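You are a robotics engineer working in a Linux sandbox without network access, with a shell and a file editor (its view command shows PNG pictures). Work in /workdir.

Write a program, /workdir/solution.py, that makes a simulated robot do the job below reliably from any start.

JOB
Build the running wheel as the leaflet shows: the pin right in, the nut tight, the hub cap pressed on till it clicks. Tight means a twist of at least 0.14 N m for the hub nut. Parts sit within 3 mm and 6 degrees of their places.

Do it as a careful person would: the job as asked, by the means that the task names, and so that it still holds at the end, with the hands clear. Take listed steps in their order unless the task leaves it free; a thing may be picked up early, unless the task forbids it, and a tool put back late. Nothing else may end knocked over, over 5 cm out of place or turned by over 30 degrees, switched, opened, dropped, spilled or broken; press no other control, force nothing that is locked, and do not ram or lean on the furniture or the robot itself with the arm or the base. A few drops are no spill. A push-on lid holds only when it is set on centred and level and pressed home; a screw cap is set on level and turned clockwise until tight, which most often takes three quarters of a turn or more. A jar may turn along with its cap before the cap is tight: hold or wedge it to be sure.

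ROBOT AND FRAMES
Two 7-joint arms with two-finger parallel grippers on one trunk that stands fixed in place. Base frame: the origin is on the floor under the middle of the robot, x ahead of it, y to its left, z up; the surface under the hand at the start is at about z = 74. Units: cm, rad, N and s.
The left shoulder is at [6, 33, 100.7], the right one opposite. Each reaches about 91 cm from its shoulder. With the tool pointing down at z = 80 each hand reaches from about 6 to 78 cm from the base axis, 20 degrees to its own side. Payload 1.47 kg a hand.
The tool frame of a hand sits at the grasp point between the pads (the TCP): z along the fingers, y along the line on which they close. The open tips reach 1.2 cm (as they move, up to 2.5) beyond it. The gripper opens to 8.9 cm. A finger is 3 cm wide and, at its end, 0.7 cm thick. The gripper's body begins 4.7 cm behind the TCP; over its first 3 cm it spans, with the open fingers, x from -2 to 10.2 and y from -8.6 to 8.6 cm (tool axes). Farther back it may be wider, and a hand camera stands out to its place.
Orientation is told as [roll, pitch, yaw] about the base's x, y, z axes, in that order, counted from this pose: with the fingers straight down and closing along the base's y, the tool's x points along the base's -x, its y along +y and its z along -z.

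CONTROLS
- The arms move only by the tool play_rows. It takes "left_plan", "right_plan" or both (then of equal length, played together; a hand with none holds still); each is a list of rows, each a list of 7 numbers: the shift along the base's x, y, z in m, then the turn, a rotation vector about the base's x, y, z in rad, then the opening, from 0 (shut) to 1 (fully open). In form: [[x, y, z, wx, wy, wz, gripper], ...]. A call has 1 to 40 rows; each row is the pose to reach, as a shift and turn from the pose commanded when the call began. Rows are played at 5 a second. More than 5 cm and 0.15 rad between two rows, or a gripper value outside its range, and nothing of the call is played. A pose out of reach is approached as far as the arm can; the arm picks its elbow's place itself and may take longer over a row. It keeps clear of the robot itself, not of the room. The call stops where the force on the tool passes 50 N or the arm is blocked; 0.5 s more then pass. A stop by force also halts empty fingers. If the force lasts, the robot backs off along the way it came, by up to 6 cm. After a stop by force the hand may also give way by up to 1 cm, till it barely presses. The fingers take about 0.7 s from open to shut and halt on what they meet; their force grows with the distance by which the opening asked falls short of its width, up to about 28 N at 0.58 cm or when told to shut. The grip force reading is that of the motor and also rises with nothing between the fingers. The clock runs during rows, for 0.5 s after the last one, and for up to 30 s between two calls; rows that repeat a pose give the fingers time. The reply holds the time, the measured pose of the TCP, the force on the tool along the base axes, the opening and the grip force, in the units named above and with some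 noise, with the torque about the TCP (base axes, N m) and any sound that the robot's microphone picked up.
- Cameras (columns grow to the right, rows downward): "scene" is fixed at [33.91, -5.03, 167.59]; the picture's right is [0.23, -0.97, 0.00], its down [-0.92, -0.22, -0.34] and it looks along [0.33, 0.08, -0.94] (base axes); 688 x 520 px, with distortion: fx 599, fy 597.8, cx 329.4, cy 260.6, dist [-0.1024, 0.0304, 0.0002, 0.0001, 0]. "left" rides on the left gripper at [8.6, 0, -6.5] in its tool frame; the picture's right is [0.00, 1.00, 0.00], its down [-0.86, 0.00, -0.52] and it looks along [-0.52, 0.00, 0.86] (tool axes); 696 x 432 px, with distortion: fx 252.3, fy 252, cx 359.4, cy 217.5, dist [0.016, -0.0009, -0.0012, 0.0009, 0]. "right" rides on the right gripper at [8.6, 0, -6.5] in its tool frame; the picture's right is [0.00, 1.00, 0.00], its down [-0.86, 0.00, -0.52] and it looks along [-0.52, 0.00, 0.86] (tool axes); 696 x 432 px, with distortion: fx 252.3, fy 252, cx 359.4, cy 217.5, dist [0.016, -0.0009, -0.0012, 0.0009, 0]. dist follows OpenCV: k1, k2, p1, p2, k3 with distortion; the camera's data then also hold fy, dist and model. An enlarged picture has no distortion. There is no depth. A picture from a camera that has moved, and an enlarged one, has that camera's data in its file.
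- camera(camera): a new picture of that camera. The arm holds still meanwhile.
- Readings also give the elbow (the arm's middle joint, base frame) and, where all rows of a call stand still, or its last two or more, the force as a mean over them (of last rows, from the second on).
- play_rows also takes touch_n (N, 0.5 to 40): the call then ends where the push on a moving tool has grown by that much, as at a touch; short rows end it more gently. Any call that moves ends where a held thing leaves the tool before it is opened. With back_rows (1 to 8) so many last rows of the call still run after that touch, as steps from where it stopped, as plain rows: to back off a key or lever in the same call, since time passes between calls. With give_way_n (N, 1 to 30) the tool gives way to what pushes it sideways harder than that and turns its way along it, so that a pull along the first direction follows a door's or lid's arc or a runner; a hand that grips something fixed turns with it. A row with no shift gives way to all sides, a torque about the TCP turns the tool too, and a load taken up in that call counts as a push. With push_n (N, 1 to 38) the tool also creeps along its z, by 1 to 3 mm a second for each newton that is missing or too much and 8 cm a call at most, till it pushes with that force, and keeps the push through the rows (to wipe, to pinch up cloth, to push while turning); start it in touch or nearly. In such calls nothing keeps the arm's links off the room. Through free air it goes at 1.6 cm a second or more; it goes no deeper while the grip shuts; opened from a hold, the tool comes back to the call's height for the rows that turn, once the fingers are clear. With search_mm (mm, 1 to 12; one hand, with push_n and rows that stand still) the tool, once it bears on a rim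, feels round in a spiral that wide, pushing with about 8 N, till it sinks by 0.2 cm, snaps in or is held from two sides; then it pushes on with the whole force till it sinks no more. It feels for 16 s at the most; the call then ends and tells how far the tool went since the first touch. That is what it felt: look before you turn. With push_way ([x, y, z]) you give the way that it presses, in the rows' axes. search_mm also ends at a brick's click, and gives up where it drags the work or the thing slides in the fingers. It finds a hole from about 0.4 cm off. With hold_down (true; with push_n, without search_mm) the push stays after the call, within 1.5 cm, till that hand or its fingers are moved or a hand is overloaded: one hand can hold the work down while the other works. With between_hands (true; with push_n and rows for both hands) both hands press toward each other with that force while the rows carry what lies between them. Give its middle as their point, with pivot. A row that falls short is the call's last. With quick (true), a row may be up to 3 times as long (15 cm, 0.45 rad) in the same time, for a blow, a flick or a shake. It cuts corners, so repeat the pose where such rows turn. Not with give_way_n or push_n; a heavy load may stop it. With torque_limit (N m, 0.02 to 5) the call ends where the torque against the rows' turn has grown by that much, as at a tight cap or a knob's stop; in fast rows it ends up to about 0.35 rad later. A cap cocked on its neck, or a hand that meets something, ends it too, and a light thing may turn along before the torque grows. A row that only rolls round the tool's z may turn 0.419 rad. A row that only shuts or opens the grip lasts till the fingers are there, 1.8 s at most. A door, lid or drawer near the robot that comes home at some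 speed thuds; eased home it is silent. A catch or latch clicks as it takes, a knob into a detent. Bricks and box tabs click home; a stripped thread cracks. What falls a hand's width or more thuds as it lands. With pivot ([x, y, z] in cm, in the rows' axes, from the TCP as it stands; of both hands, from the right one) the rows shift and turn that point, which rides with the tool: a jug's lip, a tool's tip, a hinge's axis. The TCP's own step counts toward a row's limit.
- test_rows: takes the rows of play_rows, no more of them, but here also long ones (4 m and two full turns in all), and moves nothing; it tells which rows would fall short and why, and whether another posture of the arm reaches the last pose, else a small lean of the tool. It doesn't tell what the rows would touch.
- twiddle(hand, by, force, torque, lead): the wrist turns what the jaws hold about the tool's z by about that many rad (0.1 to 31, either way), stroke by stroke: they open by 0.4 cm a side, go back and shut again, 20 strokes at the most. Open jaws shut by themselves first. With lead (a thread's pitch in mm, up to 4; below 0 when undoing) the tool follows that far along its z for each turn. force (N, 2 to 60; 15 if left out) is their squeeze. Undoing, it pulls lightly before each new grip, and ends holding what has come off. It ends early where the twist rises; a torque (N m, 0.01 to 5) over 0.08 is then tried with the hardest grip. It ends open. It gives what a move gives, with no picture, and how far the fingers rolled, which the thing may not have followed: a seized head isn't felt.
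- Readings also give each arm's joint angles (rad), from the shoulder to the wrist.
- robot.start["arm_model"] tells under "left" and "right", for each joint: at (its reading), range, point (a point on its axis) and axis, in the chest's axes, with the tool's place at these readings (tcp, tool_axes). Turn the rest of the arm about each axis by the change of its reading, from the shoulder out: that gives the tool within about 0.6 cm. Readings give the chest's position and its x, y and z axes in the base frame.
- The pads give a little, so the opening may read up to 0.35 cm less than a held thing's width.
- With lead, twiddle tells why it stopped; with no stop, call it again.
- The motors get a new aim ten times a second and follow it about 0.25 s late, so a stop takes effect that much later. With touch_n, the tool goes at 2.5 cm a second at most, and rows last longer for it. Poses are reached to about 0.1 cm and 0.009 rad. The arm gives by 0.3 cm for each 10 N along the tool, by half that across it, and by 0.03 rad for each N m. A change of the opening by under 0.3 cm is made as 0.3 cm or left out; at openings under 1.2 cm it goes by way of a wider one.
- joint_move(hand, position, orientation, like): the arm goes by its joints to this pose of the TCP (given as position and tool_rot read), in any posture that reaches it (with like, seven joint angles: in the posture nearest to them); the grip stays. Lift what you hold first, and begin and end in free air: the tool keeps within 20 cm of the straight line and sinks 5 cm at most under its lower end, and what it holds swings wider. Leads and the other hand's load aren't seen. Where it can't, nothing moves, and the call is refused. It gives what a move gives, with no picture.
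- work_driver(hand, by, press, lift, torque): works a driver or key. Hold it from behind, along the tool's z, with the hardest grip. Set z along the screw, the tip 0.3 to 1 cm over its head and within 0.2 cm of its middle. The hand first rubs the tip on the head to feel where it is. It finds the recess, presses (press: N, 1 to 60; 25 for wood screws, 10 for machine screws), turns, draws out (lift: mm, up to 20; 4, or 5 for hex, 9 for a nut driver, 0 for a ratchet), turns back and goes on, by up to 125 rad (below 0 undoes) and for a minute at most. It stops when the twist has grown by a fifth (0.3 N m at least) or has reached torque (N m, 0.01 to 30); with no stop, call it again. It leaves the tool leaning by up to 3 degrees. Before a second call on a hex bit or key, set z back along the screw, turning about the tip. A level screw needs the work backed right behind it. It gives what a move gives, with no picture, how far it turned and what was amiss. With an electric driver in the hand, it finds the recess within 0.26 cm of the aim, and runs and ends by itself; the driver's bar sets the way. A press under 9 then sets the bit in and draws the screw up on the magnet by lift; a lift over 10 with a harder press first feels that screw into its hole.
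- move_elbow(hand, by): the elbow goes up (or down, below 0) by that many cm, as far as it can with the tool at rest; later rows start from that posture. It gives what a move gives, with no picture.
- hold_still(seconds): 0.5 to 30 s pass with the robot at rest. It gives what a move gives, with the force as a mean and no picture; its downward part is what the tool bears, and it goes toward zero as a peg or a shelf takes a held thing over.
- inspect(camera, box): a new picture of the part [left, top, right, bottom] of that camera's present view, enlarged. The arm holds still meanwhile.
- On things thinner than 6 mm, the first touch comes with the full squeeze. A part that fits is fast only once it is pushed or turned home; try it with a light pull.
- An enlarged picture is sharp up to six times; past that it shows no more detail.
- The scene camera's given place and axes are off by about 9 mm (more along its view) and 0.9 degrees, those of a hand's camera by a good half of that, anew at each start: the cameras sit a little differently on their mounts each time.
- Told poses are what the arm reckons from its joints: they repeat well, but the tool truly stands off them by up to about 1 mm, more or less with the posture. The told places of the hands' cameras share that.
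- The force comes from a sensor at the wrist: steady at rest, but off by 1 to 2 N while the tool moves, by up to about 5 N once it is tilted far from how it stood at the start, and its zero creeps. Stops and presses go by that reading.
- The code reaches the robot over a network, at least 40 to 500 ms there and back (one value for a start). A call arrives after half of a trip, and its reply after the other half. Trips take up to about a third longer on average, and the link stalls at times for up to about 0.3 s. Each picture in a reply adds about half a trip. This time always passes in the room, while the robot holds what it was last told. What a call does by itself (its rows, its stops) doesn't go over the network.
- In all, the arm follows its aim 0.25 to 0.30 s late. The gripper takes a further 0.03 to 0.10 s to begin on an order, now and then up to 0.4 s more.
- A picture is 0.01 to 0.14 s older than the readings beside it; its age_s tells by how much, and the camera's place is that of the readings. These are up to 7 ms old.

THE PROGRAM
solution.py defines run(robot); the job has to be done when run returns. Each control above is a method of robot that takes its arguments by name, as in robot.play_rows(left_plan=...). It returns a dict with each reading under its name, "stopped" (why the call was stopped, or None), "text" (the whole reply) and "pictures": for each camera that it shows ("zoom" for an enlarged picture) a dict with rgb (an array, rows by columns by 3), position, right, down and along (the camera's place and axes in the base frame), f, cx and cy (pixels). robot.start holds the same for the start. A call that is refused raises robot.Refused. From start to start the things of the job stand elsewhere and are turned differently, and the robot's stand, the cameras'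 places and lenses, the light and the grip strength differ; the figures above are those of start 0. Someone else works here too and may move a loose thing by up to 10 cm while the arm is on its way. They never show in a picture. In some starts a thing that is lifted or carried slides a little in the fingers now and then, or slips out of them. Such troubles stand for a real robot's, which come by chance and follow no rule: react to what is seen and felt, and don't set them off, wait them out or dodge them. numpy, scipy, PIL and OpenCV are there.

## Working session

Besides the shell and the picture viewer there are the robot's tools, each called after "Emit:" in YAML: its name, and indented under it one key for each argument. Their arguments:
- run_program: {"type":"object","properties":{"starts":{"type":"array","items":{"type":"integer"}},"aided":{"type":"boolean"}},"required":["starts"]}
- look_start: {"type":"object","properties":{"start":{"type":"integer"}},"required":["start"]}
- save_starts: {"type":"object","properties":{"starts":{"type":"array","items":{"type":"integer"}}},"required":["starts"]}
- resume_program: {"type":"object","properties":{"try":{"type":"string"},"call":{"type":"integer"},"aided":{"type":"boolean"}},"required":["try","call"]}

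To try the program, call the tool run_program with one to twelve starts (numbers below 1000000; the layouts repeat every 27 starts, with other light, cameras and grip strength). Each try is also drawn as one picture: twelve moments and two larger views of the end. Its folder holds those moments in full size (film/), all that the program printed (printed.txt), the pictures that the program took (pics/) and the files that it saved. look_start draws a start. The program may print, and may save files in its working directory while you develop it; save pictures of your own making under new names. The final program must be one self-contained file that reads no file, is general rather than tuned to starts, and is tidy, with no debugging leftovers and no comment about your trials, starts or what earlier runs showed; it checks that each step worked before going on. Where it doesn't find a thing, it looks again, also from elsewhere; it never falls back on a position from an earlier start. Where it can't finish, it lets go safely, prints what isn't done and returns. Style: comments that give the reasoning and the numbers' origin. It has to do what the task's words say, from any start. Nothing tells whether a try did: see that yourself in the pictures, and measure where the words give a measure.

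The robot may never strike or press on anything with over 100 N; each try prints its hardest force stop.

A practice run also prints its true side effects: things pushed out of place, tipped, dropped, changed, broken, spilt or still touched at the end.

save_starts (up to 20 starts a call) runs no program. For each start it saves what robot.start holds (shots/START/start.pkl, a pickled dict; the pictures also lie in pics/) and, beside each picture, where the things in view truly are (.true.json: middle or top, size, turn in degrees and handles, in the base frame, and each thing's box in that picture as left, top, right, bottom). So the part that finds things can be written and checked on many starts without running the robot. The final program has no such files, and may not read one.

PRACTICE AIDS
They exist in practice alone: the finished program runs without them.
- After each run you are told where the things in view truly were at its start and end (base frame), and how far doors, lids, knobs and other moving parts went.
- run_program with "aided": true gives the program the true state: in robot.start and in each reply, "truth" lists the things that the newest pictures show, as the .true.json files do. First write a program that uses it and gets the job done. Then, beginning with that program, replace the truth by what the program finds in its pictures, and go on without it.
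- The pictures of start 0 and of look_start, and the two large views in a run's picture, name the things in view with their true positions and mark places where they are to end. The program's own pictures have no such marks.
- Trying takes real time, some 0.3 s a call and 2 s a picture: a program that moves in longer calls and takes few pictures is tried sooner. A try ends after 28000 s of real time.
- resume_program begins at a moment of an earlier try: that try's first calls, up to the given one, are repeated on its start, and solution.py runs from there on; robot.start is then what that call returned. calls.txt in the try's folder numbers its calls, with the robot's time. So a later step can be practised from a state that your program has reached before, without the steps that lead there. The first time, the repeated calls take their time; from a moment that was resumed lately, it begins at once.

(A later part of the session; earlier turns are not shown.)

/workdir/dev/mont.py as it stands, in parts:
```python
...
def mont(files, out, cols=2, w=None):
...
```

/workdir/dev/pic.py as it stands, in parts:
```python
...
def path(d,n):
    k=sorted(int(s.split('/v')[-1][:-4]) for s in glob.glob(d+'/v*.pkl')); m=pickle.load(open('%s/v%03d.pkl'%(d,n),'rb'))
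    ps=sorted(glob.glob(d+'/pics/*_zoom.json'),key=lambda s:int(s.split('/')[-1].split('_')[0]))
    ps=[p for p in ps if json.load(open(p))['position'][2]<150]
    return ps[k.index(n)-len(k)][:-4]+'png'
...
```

```bash
cd /workdir && cat src/40_handle.py
```

```text
# ---------------------------------------------------------------- picking up and putting down

# A grip: what it costs, the tool's axes, the point between the pads, how far the fingertips reach past
# that point, and the width there.
Grip = collections.namedtuple("Grip", "cost R point depth width")

LEANS = np.arange(-25, 51)      # the camera and the hand's box allow these near the table
UPWARD = np.array([leaning(0, lean)[2] for lean in LEANS])      # which way is up at each, in the tool frame


def off_centre(yaw):
    """The cost of a heading: nothing where the wrist is in the middle of its range."""
    return abs((yaw + 160) % 360 - 180) / 10


def squared(load):
    """A load, in the tool frame, once the pads have centred it and turned it square to themselves."""
    if abs(load.R[1, 2]) > 0.7:     # the upright, held by its axle
        return load
    square = frame(Y, load.R[:, 2] * [1, 0, 1])
    return load.at(load.p * [1, 0, 1], square @ turn(Z, 180 * (load.R[1, 1] < 0)))


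def fitting_grips(thing):
    """Grips from which a part can go straight to its place."""
    if thing.name == "upright":
        # 3 cm below the axle, leaning 10 degrees so that the hand's body clears the axle's tip.
        if angle(thing.R[:, 0], -Z) < 50:
            yield Grip(0, thing.R @ turn(Y, -10) @ LEVEL, thing.point(0, 0, 9.4), 0.15, 3.6)
    elif thing.name == "pin":
        # By the head, leaning back over it: at the socket the hand then keeps clear of upright and left hand.
        axis = thing.R[:, 2]
        level = frame(np.cross(axis, Z), -across(Z, axis))
        for lean, along, depth in itertools.product((26, 22), (0.3, 0, -0.3), (0.4, 0.25, 0.1, 0)):
            yield Grip(26 - lean - 10 * along - 40 * depth, level @ turn(Y, -lean),
                       thing.p - along * axis, depth, 1.6)
    elif angle(thing.R[:, 2], Z) < (100 if thing.name == "drum" else 30):
        # Along the axis, as deep as may be, but short of the face that a nut, cap or drum is to seat with.
        height, width, deepest = {"washer": (0, 2.57, 0.5), "spacer": (0, 1.59, 0.5), "bearing": (0, 2.18, 0.6),
                                  "nut": (0, 2.9, 0.5), "cap": (0, 1.78, 0.4), "drum": (1, 3.34, 0.45)}[thing.name]
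        # Parts that slide on with no force may be held a little askew, which adds to the arm's reach.
        leans = (0, 5, 9) if thing.name in ("washer", "spacer") else (0,)
        for yaw, lean, depth in itertools.product(range(-180, 180, 10), leans, np.arange(deepest, 0.05, -0.13)):
            yield Grip(off_centre(yaw) + 3 * lean + 60 * (deepest - depth),
                       frame(-turn(Z, yaw) @ Y, -thing.R[:, 2]) @ turn(Y, lean), thing.point(0, 0, height), depth, width)


def moving_grips(thing):
    """Grips good enough to move a part to a better place, standing it up on the way if need be."""
    if thing.name in ("drum", "upright"):
        yield from fitting_grips(thing)
        if thing.name == "upright" and angle(thing.R[:, 0], -Z) < 50:       # from above, anywhere along its bar
            for yaw, lean, height in itertools.product((0, 180), (0, 20, -20), (8, 6, 4, 2)):
                yield Grip(1 + abs(lean) / 4 + abs(height - 8), thing.R @ turn(X, yaw) @ turn(Y, lean) @ LEVEL,
                           thing.point(0, 0, height), 0.3, 3.6)
        elif thing.name == "upright" and abs(thing.R[2, 1]) > 0.75:         # on its side: by the axle, to turn that up
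            for way, lean, x, depth in itertools.product((1, -1), range(-25, 51, 5), (-3.2, -4), (0.5, 0.35, 0.2)):
                R = leaning(heading(way * thing.R[:, 0]), lean)
                tilt = np.degrees(np.arccos(np.max(UPWARD @ -R.T @ thing.R[:, 0])))
                yield Grip(tilt + 5 / depth, R, thing.point(x, 0, AXLE_HEIGHT), depth, 0.8)
        return
    if thing.name == "pin":
        axis = thing.R[:, 2]
        for side, along, lean in itertools.product((1, -1), (2.8, 3.6, 4.4, 5.2, 0), (0, 15)):
            for depth in (0.3, 0.2, 0.1) if along else (0.5, 0.3):
                yaw = heading(side * axis)
                yield Grip(off_centre(yaw) + lean + 3 * abs(along - 2) - 40 * depth + 30 * (depth < 0.2),
                           leaning(yaw, lean), thing.p - along * axis, depth, 0.6 if along else 1.6)
        return
    top, tube = thing.R[:, 2], thing.solids[0]
    if 30 < angle(top, Z) < 150:    # on its side, it has to be held past its middle
        yaws, point, depths, needed = (heading(top), heading(-top)), thing.p, (0.55, 0.42, 0.3, 0.2, 0.12), 8
    else:
        point = thing.point(0, 0, tube.heights[int(top[2] > 0)])
        yaws, depths, needed = range(-180, 180, 20), (1, 0.75, 0.55, 0.4, 0.27), 16
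    for yaw, lean in itertools.product(yaws, range(-35, 51, 5) if angle(top, Z) > 7 else range(-27, 55, 9)):
        R = leaning(yaw, lean)
        # Held nearer to a finger's corner, a part can be taken from beside an edge, and deeper if the finger leans.
        for aside, depth in itertools.product((0, 0.35, 0.7, 1.05), depths):
            # Of a tilted part, the lower side of the rim is the one that has to come between the pads.
            middle = point + np.sign(lean + 0.5) * aside * R[:, 0] - tube.radii[0] * abs(top @ R[:, 1]) * Z
            doubt = max(righting(thing.within(middle + depth * R[:, 2], R))[1], 28)
            yield Grip(off_centre(yaw) + 0.3 * abs(lean) + doubt ** 2 / 12 + 8 * aside + needed / depth,
                       R, middle, depth, 2 * tube.radii[0])


def righting(part):
    """The lean at which to let go of a round part, told from the fingertips, and the doubt that it will then
    stand. Up to a tilt of about 45 degrees it rocks onto its base, unless the finger's lower corner holds
    it so high that it bounces."""
    cosine, tube = np.clip(UPWARD @ part.R[:, 2], -1, 1), part.solids[0]
    fall = (1.45 * np.abs(UPWARD[:, 0]) + UPWARD @ part.p
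            - tube.radii[0] * np.sqrt(1 - cosine ** 2) + tube.heights[0] * np.abs(cosine))
    tilt = np.degrees(np.arccos(cosine))
    doubt = tilt + np.maximum(fall, 0) * np.where(tilt < 60, 60, 15)
    return LEANS[np.argmin(doubt)], doubt.min()


class Hands(Bench):
    def plan_grip(self, arm, thing, grips):
        """The cheapest grip that is free and in reach, with the tool's place for it and the opening to come in
        with; or None. Close quarters cost extra, since they leave less room for error."""
        obstacles = [other for other in self.obstacles(arm, thing) if other.distance(thing.p) < 30]
        options = [(grip.cost + extra, k, grip, gap, margin) for k, grip in enumerate(grips)
                   for extra, gap, margin in ((0, 1.4, 0.35), (25, 0.7, 0.12))]
        reached = {}

        def free(points):
            for k, other in enumerate(obstacles):
                if other.distance(points).min() < 0.06:
                    obstacles.insert(0, obstacles.pop(k))       # it is likely to block the next grip as well
                    return False
            return True

        @functools.cache
        def widened(width, gap, margin):
            skin = np.concatenate([arm.skin(width), arm.skin(width + gap)])
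            return skin + margin * np.sign(skin) * [1, 1, 0]

        for _, _, grip, gap, margin in sorted(options):
            p = grip.point + (grip.depth - fingertips(grip.width)) * grip.R[:, 2]
            key, back, skin = grip.R.round(3).tobytes(), 7 * grip.R[:, 2], widened(grip.width, gap, margin) @ grip.R.T
            if sum(norm(p - place) < 1 and norm(rotvec(grip.R @ R.T)) < 0.2 for place, R in self.missed) > 1:
                continue        # what has failed twice is not tried a third time
            if reached.get(key, True) and all(free(p - k * back + skin) for k in (0, 0.2, 0.5, 1)):
                reached[key] = all(arm.posture(place, grip.R) is not None for place in (p, p - back))
                if reached[key]:
                    dbg('grip', thing.name, 'z', grip.R[:, 2], 'y', grip.R[:, 1], 'depth', grip.depth, 'gap', gap)  #DBG
                    return grip, p, grip.width + gap
        return None

    def take(self, arm, thing, plan):
        """Grip a thing and lift it. It is looked at once more from just above: that takes out the arm's own
        error in this posture, and shows whether it still lies there."""
        grip, p, opening = plan
        R, width = grip.R, grip.width
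        self.missed.append((p, R))      # till it has proved good
        self.use(arm)
        arm.jaws(opening)
        self.go(arm, p - 7 * R[:, 2], R)
        middle, size, _ = close_up(thing)
        view = arm.zoom(middle, 0.8 * size)
        seen, share = thing.fit([view], [0.4, 0.4, 0.02, 0, 0, 1.5], self.neighbours(thing), sweep=[0.5, 0.5, 0],
                                clear=CLEAR)
        dbg_found('above', seen, share)  #DBG
        if share < FAIR:
            raise Trouble("the %s is not where it was" % thing.name)
        change = seen.R @ thing.R.T
        p, R = seen.p + change @ (p - thing.p), change @ R
        self.update(thing, seen)
        arm.move(p - 3.5 * R[:, 2], R)
        if arm.settle(p, R, 0.06, step=1, touch_n=8)["stopped"] and norm(arm.p - p) > 0.25:
            arm.move(p - 7 * R[:, 2], R)
            raise Trouble("the fingers met something on the way to the %s" % thing.name)
        low = clearance(p + 0.25 * R[:, 2] + arm.skin(width) @ R.T, self.fixed[:2] + self.built()[:1]) < 0
        if low and (grip.depth < 0.2 or thing.name == "washer"):
            # A thin thing needs the fingertips right down beside it, and close by, lest they flick it away.
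            arm.jaws(width + 0.5)
            arm.shift(0.45 * R[:, 2], 0.1, touch_n=2.5)
        arm.jaws(0, 2)
        if not -0.45 < arm.opening - width < 0.2:
            if arm.opening > 0.2:       # shut fingers may stand on top of it, and they reach out as they open
                arm.jaws(opening)
            arm.move(p - 7 * R[:, 2], R)
            raise Trouble("the fingers did not close on the %s" % thing.name)
        self.update(seen)
        arm.load = squared(seen.within(arm.p, arm.R))
        # Straight up, unless the wheel hangs over it; then back along the way the hand came.
        column = arm.p + arm.skin() @ arm.R.T + np.arange(1, 9)[:, None, None] * Z
        way = Z if clearance(column, self.obstacles(arm)) > 0 else unit(0.1 * Z - R[:, 2])
        arm.shift(1.5 * way, 0.5)
        arm.shift(6.5 * way, 2)
        self.check_load(arm)
        self.missed.pop()

    def check_load(self, arm, view=None):
        """See how the load sits in the fingers now. The pads fix it across them, but it may have slid along
        them or turned about the line between them. One picture hardly tells how far away it is, so a slide
        is taken to be either downhill or along the fingers."""
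        held, pads = arm.held(), arm.p + (fingertips(arm.opening) - 0.5) * arm.R[:, 2]
        # Where to aim, the picture's size, the longest slide looked for, and the slack at right angles to it.
        middle, size, longest, aside = {"upright": ((-2, 0, 7), 17, 5, 0.2), "pin": ((0, 0, -3), 9, 1.4, 0.1),
                                        "drum": ((0, 0, 1.6), 20, 1, 0.03)}.get(held.name, ((0, 0, 0), 4.5, 1.2, 0.02))
        view, fits = view or arm.zoom(held.point(*middle), size), []
        if arm.opening < 0.2:
            self.lost(arm)
        ways = [arm.R[:, 2]] * (angle(arm.R[:, 2], -Z) > 20) + [-Z]
        slides = itertools.product((0, 4, -4, 9, -9, 16, -16), ways, [longest / 2 + 0.4])
        for tilt, way, slide in [(0, -Z, 0), *slides]:
            axes = frame(arm.R[:, 1], across(way, arm.R[:, 1]))
            start = held.within(pads, np.eye(3)).carried(pads + max(slide - 0.8, 0) * axes[:, 2], turn(arm.R[:, 1], tilt))
            seen, share = start.fit([view], [aside, 0.03, 0.1 + slide, 0.3, 4, 0.3], about=pads, axes=axes,
                                    sweep=[0, 0, slide] if slide else None)
            # Unmoved is likelier, and a small part's tilt shows too little to be believed lightly.
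            share += 0.05 * (not slide) - 0.05 / size * angle(seen.R[:, 2], held.R[:, 2])
            fits.append((seen.merit([view], share), share, seen))
            _, share, seen = max(fits, key=lambda fit: fit[0])
            if share > 0.8 and way[2] == -1:
                break
        dbg_load(arm, seen, share, len(fits))  #DBG
        if share < SURE:
            self.set_down(arm)
            raise Trouble("the %s sat badly in the fingers" % held.name)
        arm.load = seen.within(arm.p, arm.R)

    def lost(self, arm):
        """What has left the fingers is looked for first below them."""
        thing, arm.load = arm.held(), None
        place = close_up(thing)[0] * [1, 1, 0] + (TABLE_Z + PATCH[thing.name][2]) * Z
        self.things.insert(0, rough_pose(thing, place, unit(across(thing.R[:, 2], Z) + 1e-3 * X)))
        raise Trouble("the %s slipped out of the fingers" % thing.name)

    def free_spots(self, radius):
        """Bare places on the table between the robot and the board, nearest to the right hand's work first."""
        edge = self.board.point(-14.5, 0, 0)
        spots = [np.array([edge[0] - radius - gap, edge[1] + y, TABLE_Z])
                 for y in ((3, 6, 9, 12) if radius > 9 else (-14, -19, -9, -24, -4, 3)) for gap in (0.6, 3, 6)]
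        room, taken = Tube(radius + 0.3, (0.1, 4)).skin(0.5), self.things + self.fixed[1:] + self.built()
        return [spot for spot in spots if clearance(spot + room, taken) > 0]

    def set_down(self, arm):
        """Put the load down on a free spot: a round part as near upright as the hand can turn it, the pin level."""
        load = arm.load
        if load.name == "pin":
            lean = LEANS[np.argmin(np.abs(UPWARD @ load.R[:, 2] - 0.07))]      # its head is the thicker end
        elif load.name == "upright":
            lean = LEANS[np.argmin(UPWARD @ load.R[:, 0])]
        else:
            lean = righting(load.at(load.p - fingertips(arm.opening) * Z))[0]
        # The upright is to point away from the robot, as it did in its cradle.
        ahead = -heading(leaning(0, lean) @ load.R[:, 2]) if load.name == "upright" else 0
        spots = self.free_spots({"drum": 9.5, "upright": 8, "pin": 7.5}.get(load.name, 5))
        for spot, yaw in itertools.product(spots, (0, 40, -40, 90, -90, 140, -140, 180)):
            R = leaning(ahead + yaw, lean)
            skin = arm.skin() @ R.T
            p = spot - R @ close_up(load)[0] * [1, 1, 0] - Z * (skin[:, 2].min() - 0.05)
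            if (clearance(p + skin, self.obstacles(arm, TABLE)) > (0.3 if load.name == "drum" else 0.8)
                    and all(arm.posture(p + rise * Z, R) is not None for rise in (0, 7))):
                try:
                    self.go(arm, p + 7 * Z, R)
                except NoWay:
                    continue
                arm.move(p + 1.2 * Z, R)
                arm.move(p, R, step=0.25, touch_n=4)
                self.things.insert(0, arm.held())
                arm.load = None
                arm.jaws(arm.opening + 1.2, 4)
                arm.shift(7 * Z, 2)
                return
        raise Trouble("there is no free spot for the %s" % load.name)

    def relocate(self, thing):
        grips = list(moving_grips(thing))
        first = self.nearer(thing.p)
        for arm in first, first, self.left if first is self.right else self.right:
            self.use(arm)
            plan = self.plan_grip(arm, thing, grips)
            if plan:
                self.take(arm, thing, plan)
                return self.set_down(arm)
            self.let_go()
        self.nudge(first, thing)

    def nudge(self, arm, thing):
        """Shove a thing that no grip can get at 3 cm into the open and, by choice, nearer: with the flat of the
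        shut fingers, or with their edge as they lean over it."""
        self.use(arm)
        obstacles = [other for other in self.obstacles(arm, thing) if other.distance(thing.p) < 30]
        middle = thing.point(0, 0, {"upright": 12, "drum": 3.1}.get(thing.name, 0))
        radius = 1.8 if thing.name == "upright" else thing.solids[0].radii[0]
        around, skin = circle(radius + 2, -0.4)[:, 0], arm.skin(0)
        beyond = (middle - arm.points[0]) * [1, 1, 0]
        beyond *= max(0, 1 - 60 / norm(beyond))       # the hand stands straight up to 60 cm from the shoulder

        def crowding(way):
            places = middle + np.array([1, 2, 3])[:, None, None] * way + around
            return sum(np.count_nonzero(other.distance(places) < 0) for other in obstacles) + 3 * beyond @ way

        ways = sorted((turn(Z, yaw) @ X for yaw in range(0, 360, 15)), key=crowding)
        for way, lean, side, rise in itertools.product(ways, (0, 25, 45, 58), (90, -90, 180), (-0.3, -0.08, 0.3)):
            R = leaning(heading(way) + side, lean)
            toe = R @ [-1.45 * (lean > 0), 0, fingertips(0)]        # the fingers' lowest point
            starts = (middle - gap * way + rise * Z - toe for gap in radius + np.arange(0.2, 4, 0.2))
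            p = next((p for p in starts if thing.distance(p + skin @ R.T).min() > 0.3), None)
            if p is None or thing.distance(p + 0.8 * way + skin @ R.T).min() > -0.05:      # it would pass over it
                continue
            path = [p + 2.2 * Z - 5 * R[:, 2], p + 2.2 * Z, p, p + 1.7 * way, p + 3.4 * way, p + 3 * way + 2.2 * Z]
            if (all(clearance(place + skin @ R.T, obstacles) > 0.1 for place in path)
                    and all(arm.posture(place, R) is not None for place in path[::2])):
                dbg('nudge', thing.name, way, lean, side, rise)  #DBG
                arm.jaws(0)
                self.go(arm, path[0], R)
                arm.move(path[1], R)
                if not arm.settle(p, R, 0.06, step=0.5, touch_n=5)["stopped"]:
                    arm.shift(3.4 * way, 0.2, touch_n=8)
                    self.update(thing, thing.at(thing.p + 3 * way))
                arm.shift(2.2 * Z - 0.4 * way, 1)
                arm.shift(-5 * R[:, 2], 2)
                arm.jaws(4)
                return
        self.update(thing)
        self.things.append(thing)       # if it is one of two alike, the other now comes first
        raise Trouble("neither hand can get at the %s" % thing.name)

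    def recover(self):
        """After a failed step: note what has left the fingers, and draw the hands back into free air."""
        if self.holding and self.left.opening < 3:
            self.let_go()
        for arm in [self.right] + [self.left] * (not self.holding):
            if arm.load is not None and arm.opening < 0.2:
                with contextlib.suppress(Trouble):
                    self.lost(arm)
            if arm.load is None and arm.opening < 0.2 or clearance(arm.p + arm.skin() @ arm.R.T, self.obstacles(arm)) < 2:
                arm.shift(-7 * arm.R[:, 2] if arm.load is None or arm.R[2, 2] > -0.3 else 6 * Z, 1, touch_n=15)
            if arm.load is None and arm.opening < 0.2:
                arm.jaws(4)
        if self.left.load is not None:
            self.set_down(self.left)
```

```bash
cd /workdir && cat src/30_arm.py src/28_poses.py
```

```text
# ---------------------------------------------------------------- one arm and its camera

OPEN = 8.88          # cm, the full opening
ELBOW_LIMIT = -34.4  # till the wall's place is known, the right elbow keeps beside its shoulder
CAMERA_AT = np.array([8.6, 0.0, -6.5])                       # as built, in the tool frame
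CAMERA_AXES = np.stack([Y, unit([-0.856, 0, -0.517]), unit([-0.517, 0, 0.856])], 1)


def finger_outline(side):
    """Edges of one fully open finger against the room, in the tool frame (measured in hand pictures).
    They run clockwise in the picture, so that their normals point from the black finger to the room."""
    edges = [([1.6, 5.07, -0.37], [1.6, 5.07, 0.63], 15), ([1.4, 4.92, 1.18], [1.4, 4.67, 1.18], 6),
             ([0.9, 4.42, 1.13], [-0.9, 4.42, 1.13], 20), ([-1.47, 4.42, 0.43], [-1.47, 4.42, -2.2], 30)]
    return np.concatenate([segment(*(np.array([a, b]) * [1, side, 1])[::-side], n) for a, b, n in edges])


class Arm:
    def __init__(self, robot, side):
        self.robot, self.side = robot, side
        self.mirror = 1 if side == "right" else -1
        model, chest = robot.start["arm_model"][side], np.array(robot.start["chest axes"]).T
        origin = np.array(robot.start["chest position"])
        self.zero, self.limits = np.array(model["at"]), np.array(model["range"])
        self.points = np.array(model["point"]) @ chest.T + origin
        self.axes = unit(np.array(model["axis"]) @ chest.T)
        self.tool = (chest @ model["tcp"] + origin,
                     Rotation.from_matrix(chest @ np.array(model["tool_axes"]).T).as_matrix())
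        self.lens = robot.start["pictures"][side]
        self.lens = View(self.lens, np.zeros(3), np.eye(3))
        self.camera_at, self.camera_axes = CAMERA_AT, CAMERA_AXES
        self.both = [self]      # every reply tells of both arms
        self.elbow_limit = ELBOW_LIMIT if side == "right" else -99      # the least y for the elbow
        self.clicks = 0         # how many the microphone has picked up during this arm's moves
        self.read(robot.start)
        self.grip = self.opening
        self.load = None        # what the fingers hold, in the tool frame

    def read(self, reply):
        for arm in self.both:
            side = arm.side
            arm.p = np.array(reply[side + "_position"], float)
            arm.R = Rotation.from_euler("xyz", reply[side + "_tool_rot"]).as_matrix() @ DOWN
            arm.q = np.array(reply[side + "_joint angles"], float)
            arm.opening = reply[side + "_opening"]
            arm.force = np.array(reply.get(side + "_mean force", reply[side + "_wrist_force"]), float)
        self.clicks += len(re.findall("heard:.*(snap|click)", reply.get("text", "")))
        self.at_rest = False
        dbg_reply(self, reply)  #DBG
        return reply

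    def hand(self):
        return hand_shape(round(10 * self.opening))[0].at(self.p, self.R)

    def fingers(self):
        return Thing("fingers", self.hand().solids[:4], p=self.p, R=self.R)

    def held(self):
        return self.load.carried(self.p, self.R)

    def skin(self, opening=None):
        """Points on the hand and on what it holds, in the tool frame."""
        points = hand_shape(round(10 * (self.opening if opening is None else opening)))[1]
        return points if self.load is None else np.concatenate([points, self.load.skin(0.8)])

    # Kinematics, from the arm model.

    def forward(self, q):
        R, t, points, axes = np.eye(3), np.zeros(3), [], []
        for point, axis, change in zip(self.points, self.axes, q - self.zero):
            points.append(R @ point + t)
            axes.append(R @ axis)
            step = rotation(axis * change)
            R, t = R @ step, t + R @ (point - step @ point)
        return R @ self.tool[0] + t, R @ self.tool[1], np.array(points), np.array(axes)

    def solve(self, p, R, q):
        """Joint angles for a pose, found from the guess q, with the elbow up and off the wall; None if out of reach."""
        q = np.array(q, float)
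        for k in range(60):
            here, turned, points, axes = self.forward(q)
            error = np.r_[(p - here) / 30, rotvec(R @ turned.T)]
            J = np.vstack([np.cross(axes, here - points).T / 30, axes.T])
            inverse = J.T @ np.linalg.inv(J @ J.T + 1e-4 * np.eye(6))
            free = np.eye(7) - inverse @ J      # the swing of the elbow, which leaves the tool where it is
            step = inverse @ error - 0.7 * q[2] * free[2] * (k < 45)
            inward = np.r_[np.cross(axes[:3], points[3] - points[:3])[:, 1], np.zeros(4)]
            past = self.elbow_limit - points[3, 1]
            step += free @ inward * max(past - inward @ step, 0) / (inward @ free @ inward + 0.1)
            q = np.clip(q + step * min(1, 0.4 / (np.abs(step).max() + 1e-9)),
                        self.limits[:, 0] + 0.08, self.limits[:, 1] - 0.08)
            if np.abs(step).max() < 2e-3 and norm(error) < 1e-3:
                break
        # An elbow straighter than 0.6 rad leaves no reach in hand for small corrections.
        return q if norm(error) < 2e-3 and q[3] > 0.6 and past < 0.3 else None

    def posture(self, p, R):
        """An elbow-up posture for a pose, with the wrist joint above the line of the tool."""
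        flange = p - 24.7 * R[:, 2] - self.points[0]
        bearing = self.mirror * np.arctan2(flange[1], flange[0])
        best = None
        wrists = ((0, 1.1), (-1.2, 0.8), (1.2, 0.8), (-2.2, 1.2), (2.2, 1.2))
        for fifth, sixth in wrists if R[2, 2] > -0.9 else wrists[:1]:
            q = np.array([bearing, 0.5, 0, 1.7, fifth, sixth, 0])
            _, turned, _, axes = self.forward(q)
            q[6] = rotvec(R @ (swing(turned[:, 2], R[:, 2]) @ turned).T) @ R[:, 2] * (axes[6] @ turned[:, 2])
            q = self.solve(p, R, q)
            if q is not None:
                cost = abs(q[2]) + 0.2 * abs(q[4]) + 2 * max(0, -q[5] - 0.3) + max(0, abs(q[6]) - 2.7)
                if best is None or cost < best[0]:
                    best = cost, q
        return None if best is None or best[0] > 1.2 else best[1]

    # Moves.

    def play(self, rows, **options):
        return self.read(self.robot.play_rows(**{self.side + "_plan": rows}, **options))

    def row(self, shift=np.zeros(3), spin=np.zeros(3)):
        return [*map(float, shift / 100), *map(float, spin), float(np.clip(self.grip / OPEN, 0, 1))]

    def move(self, p, R=None, step=3.5, rest=0, **options):
        """Straight to a pose, `step` cm a row, then `rest` rows of standing still."""
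        while True:
            shift, spin = np.array(p) - self.p, rotvec((self.R if R is None else R) @ self.R.T)
            n = int(max(1, np.ceil(norm(shift) / step), np.ceil(norm(spin) / 0.13)))
            rows = [self.row(shift * k / n, spin * k / n) for k in range(1, n + 1)] + [self.row(shift, spin)] * rest
            reply = self.play(rows[:40], **options)
            if not self.balked(reply) and (reply["stopped"] or n <= 40):
                return reply

    def balked(self, reply):
        """Empty fingers that a push has wedged onto the axle count as holding it, which ends the next move early."""
        return self.load is None and "left the tool" in str(reply["stopped"])

    def settle(self, p, R=None, within=0.04, tries=3, **options):
        """Move, then correct the millimetre of play in the joints by the readings."""
        for _ in range(tries):
            reply = self.move(p, R, **options)
            if reply["stopped"] or norm(self.p - p) < within:
                break
        return reply

    def jaws(self, opening, rows=1):
        self.grip = opening
        if self.balked(self.play([self.row()] * rows)):
            self.play([self.row()] * rows)

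    def shift(self, way, step=3.5, rest=0, **options):
        """Move by this much from the pose last asked for, so that no play is taken up sideways."""
        goal, n = self.p + way, min(int(np.ceil(norm(way) / step)), 40 - rest) or 1
        reply = self.play([self.row(way * min(k + 1, n) / n) for k in range(n + rest)], **options)
        return self.move(goal, step=step, rest=rest, **options) if self.balked(reply) else reply

    def joints_to(self, p, R, q):
        orientation = Rotation.from_matrix(R @ DOWN).as_euler("xyz")
        return self.read(self.robot.joint_move(hand=self.side, position=list(map(float, p)),
                                               orientation=list(map(float, orientation)), like=list(map(float, q))))

    def feel(self, seconds=0.5):
        self.read(self.robot.hold_still(seconds=seconds))
        self.at_rest = True
        return self.force

    # Pictures. Their pose comes from the tool's readings and the calibrated mount.

    def eye(self, p=None, R=None):
        p, R = (self.p, self.R) if p is None else (p, R)
        return p + R @ self.camera_at, R @ self.camera_axes

    def enlarge(self, box):
        if not self.at_rest:
            self.feel()     # the arm creeps a few tenths of a millimetre just after a move
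        picture = self.robot.inspect(camera=self.side, box=[int(b) for b in box])["pictures"]["zoom"]
        view = View(picture, *self.eye())
        view.screens = [self.fingers()] + ([] if self.load is None else [self.held()])
        dbg_view(self, view)  #DBG
        return view

    def zoom(self, point, size):
        """An enlarged picture, `size` cm high at that point; six times is the most that stays sharp."""
        self.lens.C, self.lens.R = self.eye()
        whole = np.array(self.lens.rgb.shape[1::-1])
        half = whole / 2 * np.clip(size * self.lens.scale(point) / whole[1], 1 / 6, 0.95)
        middle = np.clip(self.lens.pixel(point), half, whole - half)
        return self.enlarge(np.r_[middle - half, middle + half])

    def calibrate(self):
        """The camera sits up to about a centimetre off its nominal mount. The open fingers are the one
        thing in view whose place in the tool frame is known, so the mount is fitted to their edges."""
        views = [self.enlarge(box) for box in ([130, 240, 310, 432], [410, 240, 590, 432])]
        for view in views:
            view.C, view.R = np.zeros(3), np.eye(3)

        def edges(view, p, R):
            return p + (finger_outline(1 if view is views[1] else -1) - CAMERA_AT) @ CAMERA_AXES @ R.T

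        (p, R), share = locate(views, edges, (np.zeros(3), np.eye(3)), [0.8] * 3 + [0.4] * 3, sweep=[2, 2, 2],
                               reaches=(14, 8, 5, 3), image=lambda view: view.tones.max(2))
        if share > 0.85:
            self.camera_axes = CAMERA_AXES @ R.T
            self.camera_at = CAMERA_AT - self.camera_axes @ p
        dbg(self.side, 'cal', self.camera_at - CAMERA_AT, np.degrees(rotvec(self.camera_axes @ CAMERA_AXES.T)), share)  #DBG
        return share > 0.85


# ---------------------------------------------------------------- how a loose thing lies

SURE = 0.55     # the least share of its outline that a thing must show to count as found
FAIR = 0.47     # the same for a second look, and for wood that is seen against wood
THERE = 0.38    # and for a feature that is known to be close by
CLEAR = 3       # where a thing may have gone, its edges have to stand out of the grain by this factor


def rough_pose(shape, p, way):
    """A thing's likely pose from the middle of its patch of colour and the direction of that patch's length."""
    if shape.name == "foot":
        R = frame(way * np.sign(way[1]), Z)
        return shape.at(p + R @ [4, 0, -0.6], R)
    if shape.name == "upright":
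        way = way * np.sign(way[0])
        return shape.at(p - 7.3 * way - 0.4 * Z, frame(np.cross(Z, way), way))
    return shape.at(p - 3.3 * Z * (shape.name == "drum"), np.eye(3))


def close_up(thing):
    """Where to aim at a thing, how many cm the picture is to span, and from how far."""
    middle, size, distance = {"foot": ((-4, 0, 1), 22, 30), "upright": ((-2, 0, 7.5), 20, 28), "drum": ((0, 0, 3), 25, 32),
                              "pin": ((0, 0, 0), 16, 24)}.get(thing.name, ((0, 0, 0), 7, 22))
    return thing.point(*middle), size, distance


def trial_poses(guess, middle, views):
    """Groups of poses in which a thing may lie about this middle, the likelier group first."""
    if guess.name in ("foot", "upright"):
        ends = [guess, guess.at(guess.p - middle).carried(middle, turn(Z, 180))]
        yield from ([end] for end in ends)
        if guess.name == "upright":     # after a fall it may lie askew on other things, on its side or face down
            askew = [(roll, slope, 0.8) for roll in (0, 22, -22, 44, -44) for slope in (0, 16, -16) if roll or slope]
            for ways in askew, [(101, 0, 0), (-101, 0, 0), (180, -27, 2)]:
                turns = [(end.point(0, 0, 7.3) + rise * Z, end.R @ turn(Y, slope) @ turn(Z, roll))
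                         for end in ends for roll, slope, rise in ways]
                yield [guess.at(p - 7.3 * R[:, 2], R) for p, R in turns]
    elif guess.name == "drum":
        yield [guess]
        # It may rest on the board's edge or on a peg.
        yield [guess] + [guess.at(guess.p + Z, turn(Z, yaw) @ turn(Y, 11)) for yaw in range(0, 360, 60)]
    elif guess.name == "pin":
        # The red head is known; the shaft is tried all round it, level or sloping over an edge.
        turns = np.array([turn(Z, yaw) @ turn(Y, 90 - slope) for yaw in range(0, 360, 3) for slope in range(-16, 21, 4)])
        lines = np.concatenate([line for solid in guess.solids for line in solid.lines(-30 * X)])
        outlines = middle + np.einsum("mij,nkj->mnki", turns, lines)
        score = sum(support(view, view.tones, outlines, 0.15) for view in views)
        for _ in range(3):
            best = turns[np.argmax(score)]
            score[turns[:, :, 2] @ best[:, 2] > 0.98] = 0
            yield [guess.at(middle, best)]
    else:
        both = guess.name in ("cap", "nut")     # their two ends differ
        yield [guess.at(middle, turn(Y, tilt)) for tilt in (0, 180)[:1 + both]]
        yield [guess.at(middle, turn(Z, yaw) @ turn(Y, tilt)) for tilt, yaws in (
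            (90, range(0, 180 + 180 * both, 30)), (20, range(0, 360, 60)), (155, range(0, 360 * both, 60)),
            (42, range(0, 360, 45)), (135, range(0, 360 * both, 45))) for yaw in yaws]


def fit_loose(guess, middle, views, others):
    """The pose that explains the most edge, and the share of the outline that it explains."""
    sweep = {"foot": [2.5, 2.5, 0], "upright": [2, 2, 1], "drum": [2.5, 2.5, 1], "pin": None}.get(guess.name, [0.8] * 3)
    results = []

    def best_of(trials, sweep, level=False):
        for trial in trials:
            thing, share = trial.fit(views, [1, 1, 1] + [0.3 if level else 12] * 3, others, sweep=sweep, clear=CLEAR)
            results.append((thing.merit(views, share + 0.13 * level), thing, share))
        return max(results, key=lambda result: result[0])[1:]

    for k, group in enumerate(trial_poses(guess, middle, views)):
        # Round parts mostly stand level. Glints can mimic a tilt, so a tilted pose has to fit clearly better.
        thing, share = best_of(group, sweep, level=k == 0 and guess.name in BORE)
        if share > 0.8:
            return thing, share
    if guess.name == "drum" and share < SURE:
        # After a fall it may stand on its tread. It then still faces the robot, as it did in the hand.
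        for _, p, way in patches(views[:1], "drum"):
            turns = [turn(Z, heading(way) % 180 + yaw) @ turn(Y, tilt) for yaw in (83, 90, 97) for tilt in (82, 90, 98)]
            thing, _ = best_of([guess.at(p + 6.3 * Z - 3.1 * R[:, 2], R) for R in turns], [5, 5, 0.7])
            thing, share = best_of([thing], [1, 1, 0.5])
    return thing, share
```

```bash
cd /workdir && ls runs | grep 042; sed -n 470,545p runs/042_start8106/calls.txt; ls runs/042_start8106/ runs/042_start8106/pics | head -30; ls runs/042_start8106/pics | tail -30
```

```text
042_start8103
042_start8104
042_start8106
042_start8107
042_start8108
042_start8109
042_start8111
042_start8115
042_start8116
042_start8122
042_start8124
042_start8126
470 688.3 s play_rows
471 689.1 s play_rows
472 689.9 s play_rows
473 693.7 s play_rows
474 697.8 s play_rows
475 701.3 s play_rows
476 705.8 s play_rows
477 707.2 s play_rows
478 708.4 s play_rows
479 709.4 s play_rows
480 710.4 s play_rows
481 711.2 s play_rows
482 713.2 s play_rows
483 714.8 s play_rows
484 716.0 s play_rows
485 716.8 s play_rows
486 721.5 s play_rows
487 723.7 s play_rows
488 725.3 s joint_move
489 728.8 s joint_move
490 730.6 s joint_move
491 731.7 s hold_still
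492 731.7 s inspect
493 733.8 s joint_move
494 734.8 s hold_still
495 734.9 s inspect
496 738.7 s play_rows
497 740.1 s joint_move
498 741.1 s hold_still
499 741.2 s inspect
500 742.0 s play_rows
501 744.2 s play_rows
502 745.0 s play_rows
503 745.8 s play_rows
504 747.2 s play_rows
505 748.4 s play_rows
506 750.0 s play_rows
507 751.0 s hold_still
508 751.1 s inspect
509 755.0 s joint_move
510 758.8 s joint_move
511 759.9 s joint_move
512 760.9 s hold_still
513 761.0 s inspect
514 762.2 s play_rows
515 763.2 s hold_still
516 763.3 s inspect
517 765.0 s play_rows
518 766.7 s play_rows
519 785.5 s play_rows
520 786.2 s play_rows
521 787.9 s play_rows
522 789.6 s play_rows
523 791.0 s play_rows
524 791.8 s play_rows
525 793.8 s play_rows
526 794.6 s play_rows
527 795.8 s play_rows
528 796.5 s play_rows
529 800.7 s play_rows
530 802.9 s play_rows
531 804.4 s joint_move
532 807.9 s joint_move
533 809.0 s hold_still
534 809.0 s inspect
535 811.2 s joint_move
536 812.2 s hold_still
537 812.3 s inspect
538 814.3 s play_rows
539 815.3 s joint_move
540 816.4 s hold_still
541 816.4 s inspect
542 818.1 s play_rows
543 820.1 s play_rows
544 821.7 s play_rows
545 822.5 s play_rows
runs/042_start8106/:
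calls.txt
film
film.png
pics
printed.txt
solution.py

runs/042_start8106/pics:
000_left.json
000_left.png
000_right.json
000_right.png
000_scene.json
000_scene.png
003_zoom.json
003_zoom.png
004_zoom.json
004_zoom.png
008_zoom.json
008_zoom.png
009_zoom.json
009_zoom.png
014_zoom.json
014_zoom.png
017_zoom.json
017_zoom.png
022_zoom.json
022_zoom.png
026_zoom.json
561_zoom.json
561_zoom.png
567_zoom.json
567_zoom.png
570_zoom.json
570_zoom.png
589_zoom.json
589_zoom.png
592_zoom.json
592_zoom.png
596_zoom.json
596_zoom.png
605_zoom.json
605_zoom.png
610_zoom.json
610_zoom.png
614_zoom.json
614_zoom.png
655_zoom.json
655_zoom.png
658_zoom.json
658_zoom.png
662_zoom.json
662_zoom.png
670_zoom.json
670_zoom.png
678_zoom.json
678_zoom.png
681_zoom.json
681_zoom.png
```

```bash
cd /workdir && cat dev/e5.py; cat build.py; cat crop.py; cat lg.sh
```

```text
def tr(b,*names):
    r=b.robot.camera(camera='scene')
    for t in r['truth']:
        if any(n in t['name'] for n in names): dbg('   T',t['name'],t.get('centre'),t.get('yaw'),t.get('tilt'))
def save(b,name):
    st={k:v for k,v in b.__dict__.items() if k not in('robot','right','left')}
    def enc(o):
        if isinstance(o,Thing): return ('T',o.name,o.p,o.R)
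        if isinstance(o,(list,tuple)): return [enc(x) for x in o]
        return o
    pickle.dump(dict(n=b.robot.n,st={k:enc(v) for k,v in st.items()},arms={a.side:{k:enc(v) for k,v in a.__dict__.items() if k in('camera_at','camera_axes','grip','load','clicks','elbow_limit')} for a in (b.left,b.right)},start={k:b.robot.start[k] for k in('arm_model','pictures','chest axes','chest position')}),open(name+'.pkl','wb')); dbg('SAVED',name)
def restore(robot,path):
    S=pickle.load(open(path,'rb')); shapes={t.name:t for t in [WASHER,SPACER,BEARING,NUT,CAP,PIN,DRUM,UPRIGHT,FOOT,STAND,TABLE,BOARD,FIXTURES]+KEEP_OUT}
    def dec(o):
        if isinstance(o,tuple) and o[0]=='T': return shapes[o[1]].at(o[2],o[3])
        if isinstance(o,list): return [dec(x) for x in o]
        return o
    robot.start.update(S['start']); b=Builder(Counted(robot,S['n']))
    b.__dict__.update({k:dec(v) for k,v in S['st'].items()}); b.fixed[0]=TABLE
    for a in (b.left,b.right): a.__dict__.update({k:dec(v) for k,v in S['arms'][a.side].items()})
    return b
def trr(b,*names):
    r=b.robot.camera(camera='right'); b.right.read(r) if 'right_position' in r else None
    dbg('   T',' ; '.join('%s %s %s %s'%(t['name'].split()[-1],t.get('centre'),t.get('yaw'),t.get('tilt')) for t in r['truth'] if any(n in t['name'] for n in names) and t['centre'][2]>80))
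_trr=trr
def trr(b,*names):
    if DBG['truth']: _trr(b,*names)
def nut_test(b):
    if not any(os.getcwd().endswith(s) for s in DBG.get('nut',())): return
    arm=b.right; tq=lambda r:float(np.array(r['right_torque'])@arm.R[:,2]); t0=tq(arm.read(b.robot.hold_still(seconds=.5)))
    arm.jaws(0,3); o=[tq(arm.read(b.robot.hold_still(seconds=.5)))-t0]
    for k in range(22): o.append(tq(arm.play([arm.row(spin=-0.012*arm.R[:,2])]*3))-t0)
    dbg('NUTTEST',np.array(o)); arm.jaws(3.8,3)
    r=arm.read(b.robot.twiddle(hand="right", by=31, force=15, torque=0.2, lead=1.25)); arm.grip=arm.opening; dbg('again',r['stopped'])
import sys,glob,re
src=''.join(open(f).read() for f in sorted(glob.glob('/workdir/src/*.py')))
if sys.argv[1]=='final':
    out=''.join(l[2:].replace('  #DBG2','') if l.rstrip().endswith('#DBG2') else l for l in src.splitlines(True) if not l.rstrip().endswith('#DBG'))
else:
    out=src+open('/workdir/dev/dbg.py').read()+''.join(open(a).read() if a.endswith('.py') else a+'\n' for a in sys.argv[1:])
open('/workdir/solution.py','w').write(out)
import sys,cv2,numpy as np,glob
from mont import mont
# crop.py cols width size files...  (centre crops on the magenta overlay)
cols,w=int(sys.argv[1]),int(sys.argv[2]); fs=[]
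for k,f in enumerate(sys.argv[3:]):
    im=cv2.imread(f); m=(im[...,0]>180)&(im[...,2]>180)&(im[...,1]<90); ys,xs=np.nonzero(m)
    if len(xs)>5:
        cx,cy=(xs.min()+xs.max())//2,(ys.min()+ys.max())//2; h=max(np.ptp(xs),np.ptp(ys))//2+25
        lab=im[:28,:130].copy(); im=np.pad(im,((h,h),(h,h),(0,0)))[cy:cy+2*h,cx:cx+2*h]; im=cv2.resize(im,(w,w),interpolation=cv2.INTER_CUBIC); im[:28,:130]=lab
    else: im=cv2.resize(im,(w,w))
    fs.append('v/k%d.png'%k); cv2.imwrite(fs[-1],im)
mont(fs,'v/a.png',cols,w)
#!/bin/bash
for d in runs/$1_start${2:-*}; do echo "== $d"; grep -v '\] go \|cal \[\|^ *[~^]*$\|^  File\|^    \|Traceback\|\] board\|\] survey\|\] true_up' $d/log.txt | awk -F'[][]' -v n=${4:-0} '($2+0>=n || $2=="")' | sed -E 's/ +/ /g; s/\(true tilt /(/' | cut -c1-${3:-170}; done
```

```bash
cd /workdir && rm -f v/a.png && cat mont.py && python3 -c "
from mont import mont
d='runs/042_start8106/pics/'
mont([d+f'{n}_zoom.png' for n in (492,495,499,508,513,516,567,570)],'v/a.png',3,600)"; ls runs/042_start8106/pics | grep png | tr '\n' ' ' | tail -c 600
```

```text
import sys, cv2, numpy as np
def mont(files, out, cols=2, w=None):
    ims=[cv2.imread(f) if isinstance(f,str) else f for f in files]
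    if w: ims=[cv2.resize(i,(w,int(i.shape[0]*w/i.shape[1])),interpolation=cv2.INTER_AREA if w<i.shape[1] else cv2.INTER_CUBIC) for i in ims]
    H=max(i.shape[0] for i in ims); W=max(i.shape[1] for i in ims)
    rows=(len(ims)+cols-1)//cols
    M=np.zeros((rows*H,cols*W,3),np.uint8)
    for k,i in enumerate(ims):
        M[(k//cols)*H:(k//cols)*H+i.shape[0],(k%cols)*W:(k%cols)*W+i.shape[1]]=i
    cv2.imwrite(out,M)
if __name__=='__main__':
    mont(sys.argv[4:], sys.argv[1], int(sys.argv[2]), int(sys.argv[3]) or None)
g 268_zoom.png 272_zoom.png 294_zoom.png 297_zoom.png 301_zoom.png 309_zoom.png 314_zoom.png 317_zoom.png 363_zoom.png 366_zoom.png 370_zoom.png 379_zoom.png 390_zoom.png 393_zoom.png 398_zoom.png 408_zoom.png 412_zoom.png 425_zoom.png 428_zoom.png 437_zoom.png 446_zoom.png 450_zoom.png 472_zoom.png 475_zoom.png 479_zoom.png 487_zoom.png 492_zoom.png 496_zoom.png 545_zoom.png 548_zoom.png 552_zoom.png 561_zoom.png 567_zoom.png 570_zoom.png 589_zoom.png 592_zoom.png 596_zoom.png 605_zoom.png 610_zoom.png 614_zoom.png 655_zoom.png 658_zoom.png 662_zoom.png 670_zoom.png 678_zoom.png 681_zoom.png [ WARN:0@0.020] global loadsave.cpp:275 findDecoder imread_('runs/042_start8106/pics/495_zoom.png'): can't open/read file: check file path/integrity
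[ WARN:0@0.020] global loadsave.cpp:275 findDecoder imread_('runs/042_start8106/pics/499_zoom.png'): can't open/read file: check file path/integrity
[ WARN:0@0.020] global loadsave.cpp:275 findDecoder imread_('runs/042_start8106/pics/508_zoom.png'): can't open/read file: check file path/integrity
[ WARN:0@0.020] global loadsave.cpp:275 findDecoder imread_('runs/042_start8106/pics/513_zoom.png'): can't open/read file: check file path/integrity
[ WARN:0@0.020] global loadsave.cpp:275 findDecoder imread_('runs/042_start8106/pics/516_zoom.png'): can't open/read file: check file path/integrity
Traceback (most recent call last):
  File "<string>", line 4, in <module>
    mont([d+f'{n}_zoom.png' for n in (492,495,499,508,513,516,567,570)],'v/a.png',3,600)
    ~~~~^^^^^^^^^^^^^^^^^^^^^^^^^^^^^^^^^^^^^^^^^^^^^^^^^^^^^^^^^^^^^^^^^^^^^^^^^^^^^^^^
  File "/workdir/mont.py", line 4, in mont
    if w: ims=[cv2.resize(i,(w,int(i.shape[0]*w/i.shape[1])),interpolation=cv2.INTER_AREA if w<i.shape[1] else cv2.INTER_CUBIC) for i in ims]
                                   ^^^^^^^
AttributeError: 'NoneType' object has no attribute 'shape'
```

View /workdir/v/a.png

```text
The path /workdir/v/a.png does not exist. Please provide a valid path.
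```

```bash
cd /workdir && cat > dev/pm.py <<'E'
import sys,glob,os,re
sys.path.insert(0,'/workdir')
from mont import mont
# pm.py run start cols width call...   (zoom pictures by call number of calls.txt; no calls: list)
d='runs/%s_start%s/'%(sys.argv[1],sys.argv[2])
calls=[int(l.split()[0]) for l in open(d+'calls.txt') if 'inspect' in l]
pics=sorted(glob.glob(d+'pics/*_zoom.png'),key=lambda f:int(os.path.basename(f).split('_')[0]))
print(len(calls),len(pics))
m=dict(zip(calls,pics))
if len(sys.argv)>5: mont([m[int(n)] for n in sys.argv[5:]],'v/a.png',int(sys.argv[3]),int(sys.argv[4]))
else: print(' '.join(map(str,calls)))
E
python3 dev/pm.py 042 8106; rm -f v/a.png; python3 dev/pm.py 042 8106 3 560 492 495 499 508 513 516; tail -5 runs/042_start8106/calls.txt
```

```text
91 91
3 4 7 8 12 15 19 22 25 28 32 35 39 42 46 53 56 60 63 76 79 83 92 100 103 108 117 120 131 134 139 147 152 155 167 171 174 178 186 191 194 214 217 221 230 233 236 256 259 263 271 275 278 320 323 327 336 346 349 354 363 367 379 382 389 398 402 422 425 429 437 442 445 492 495 499 508 513 516 534 537 541 550 555 558 597 600 604 611 617 620
91 91
632 1089.9 s joint_move
633 1091.3 s play_rows
634 1092.3 s play_rows
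635 1093.5 s play_rows
636 1095.6 s joint_move
```

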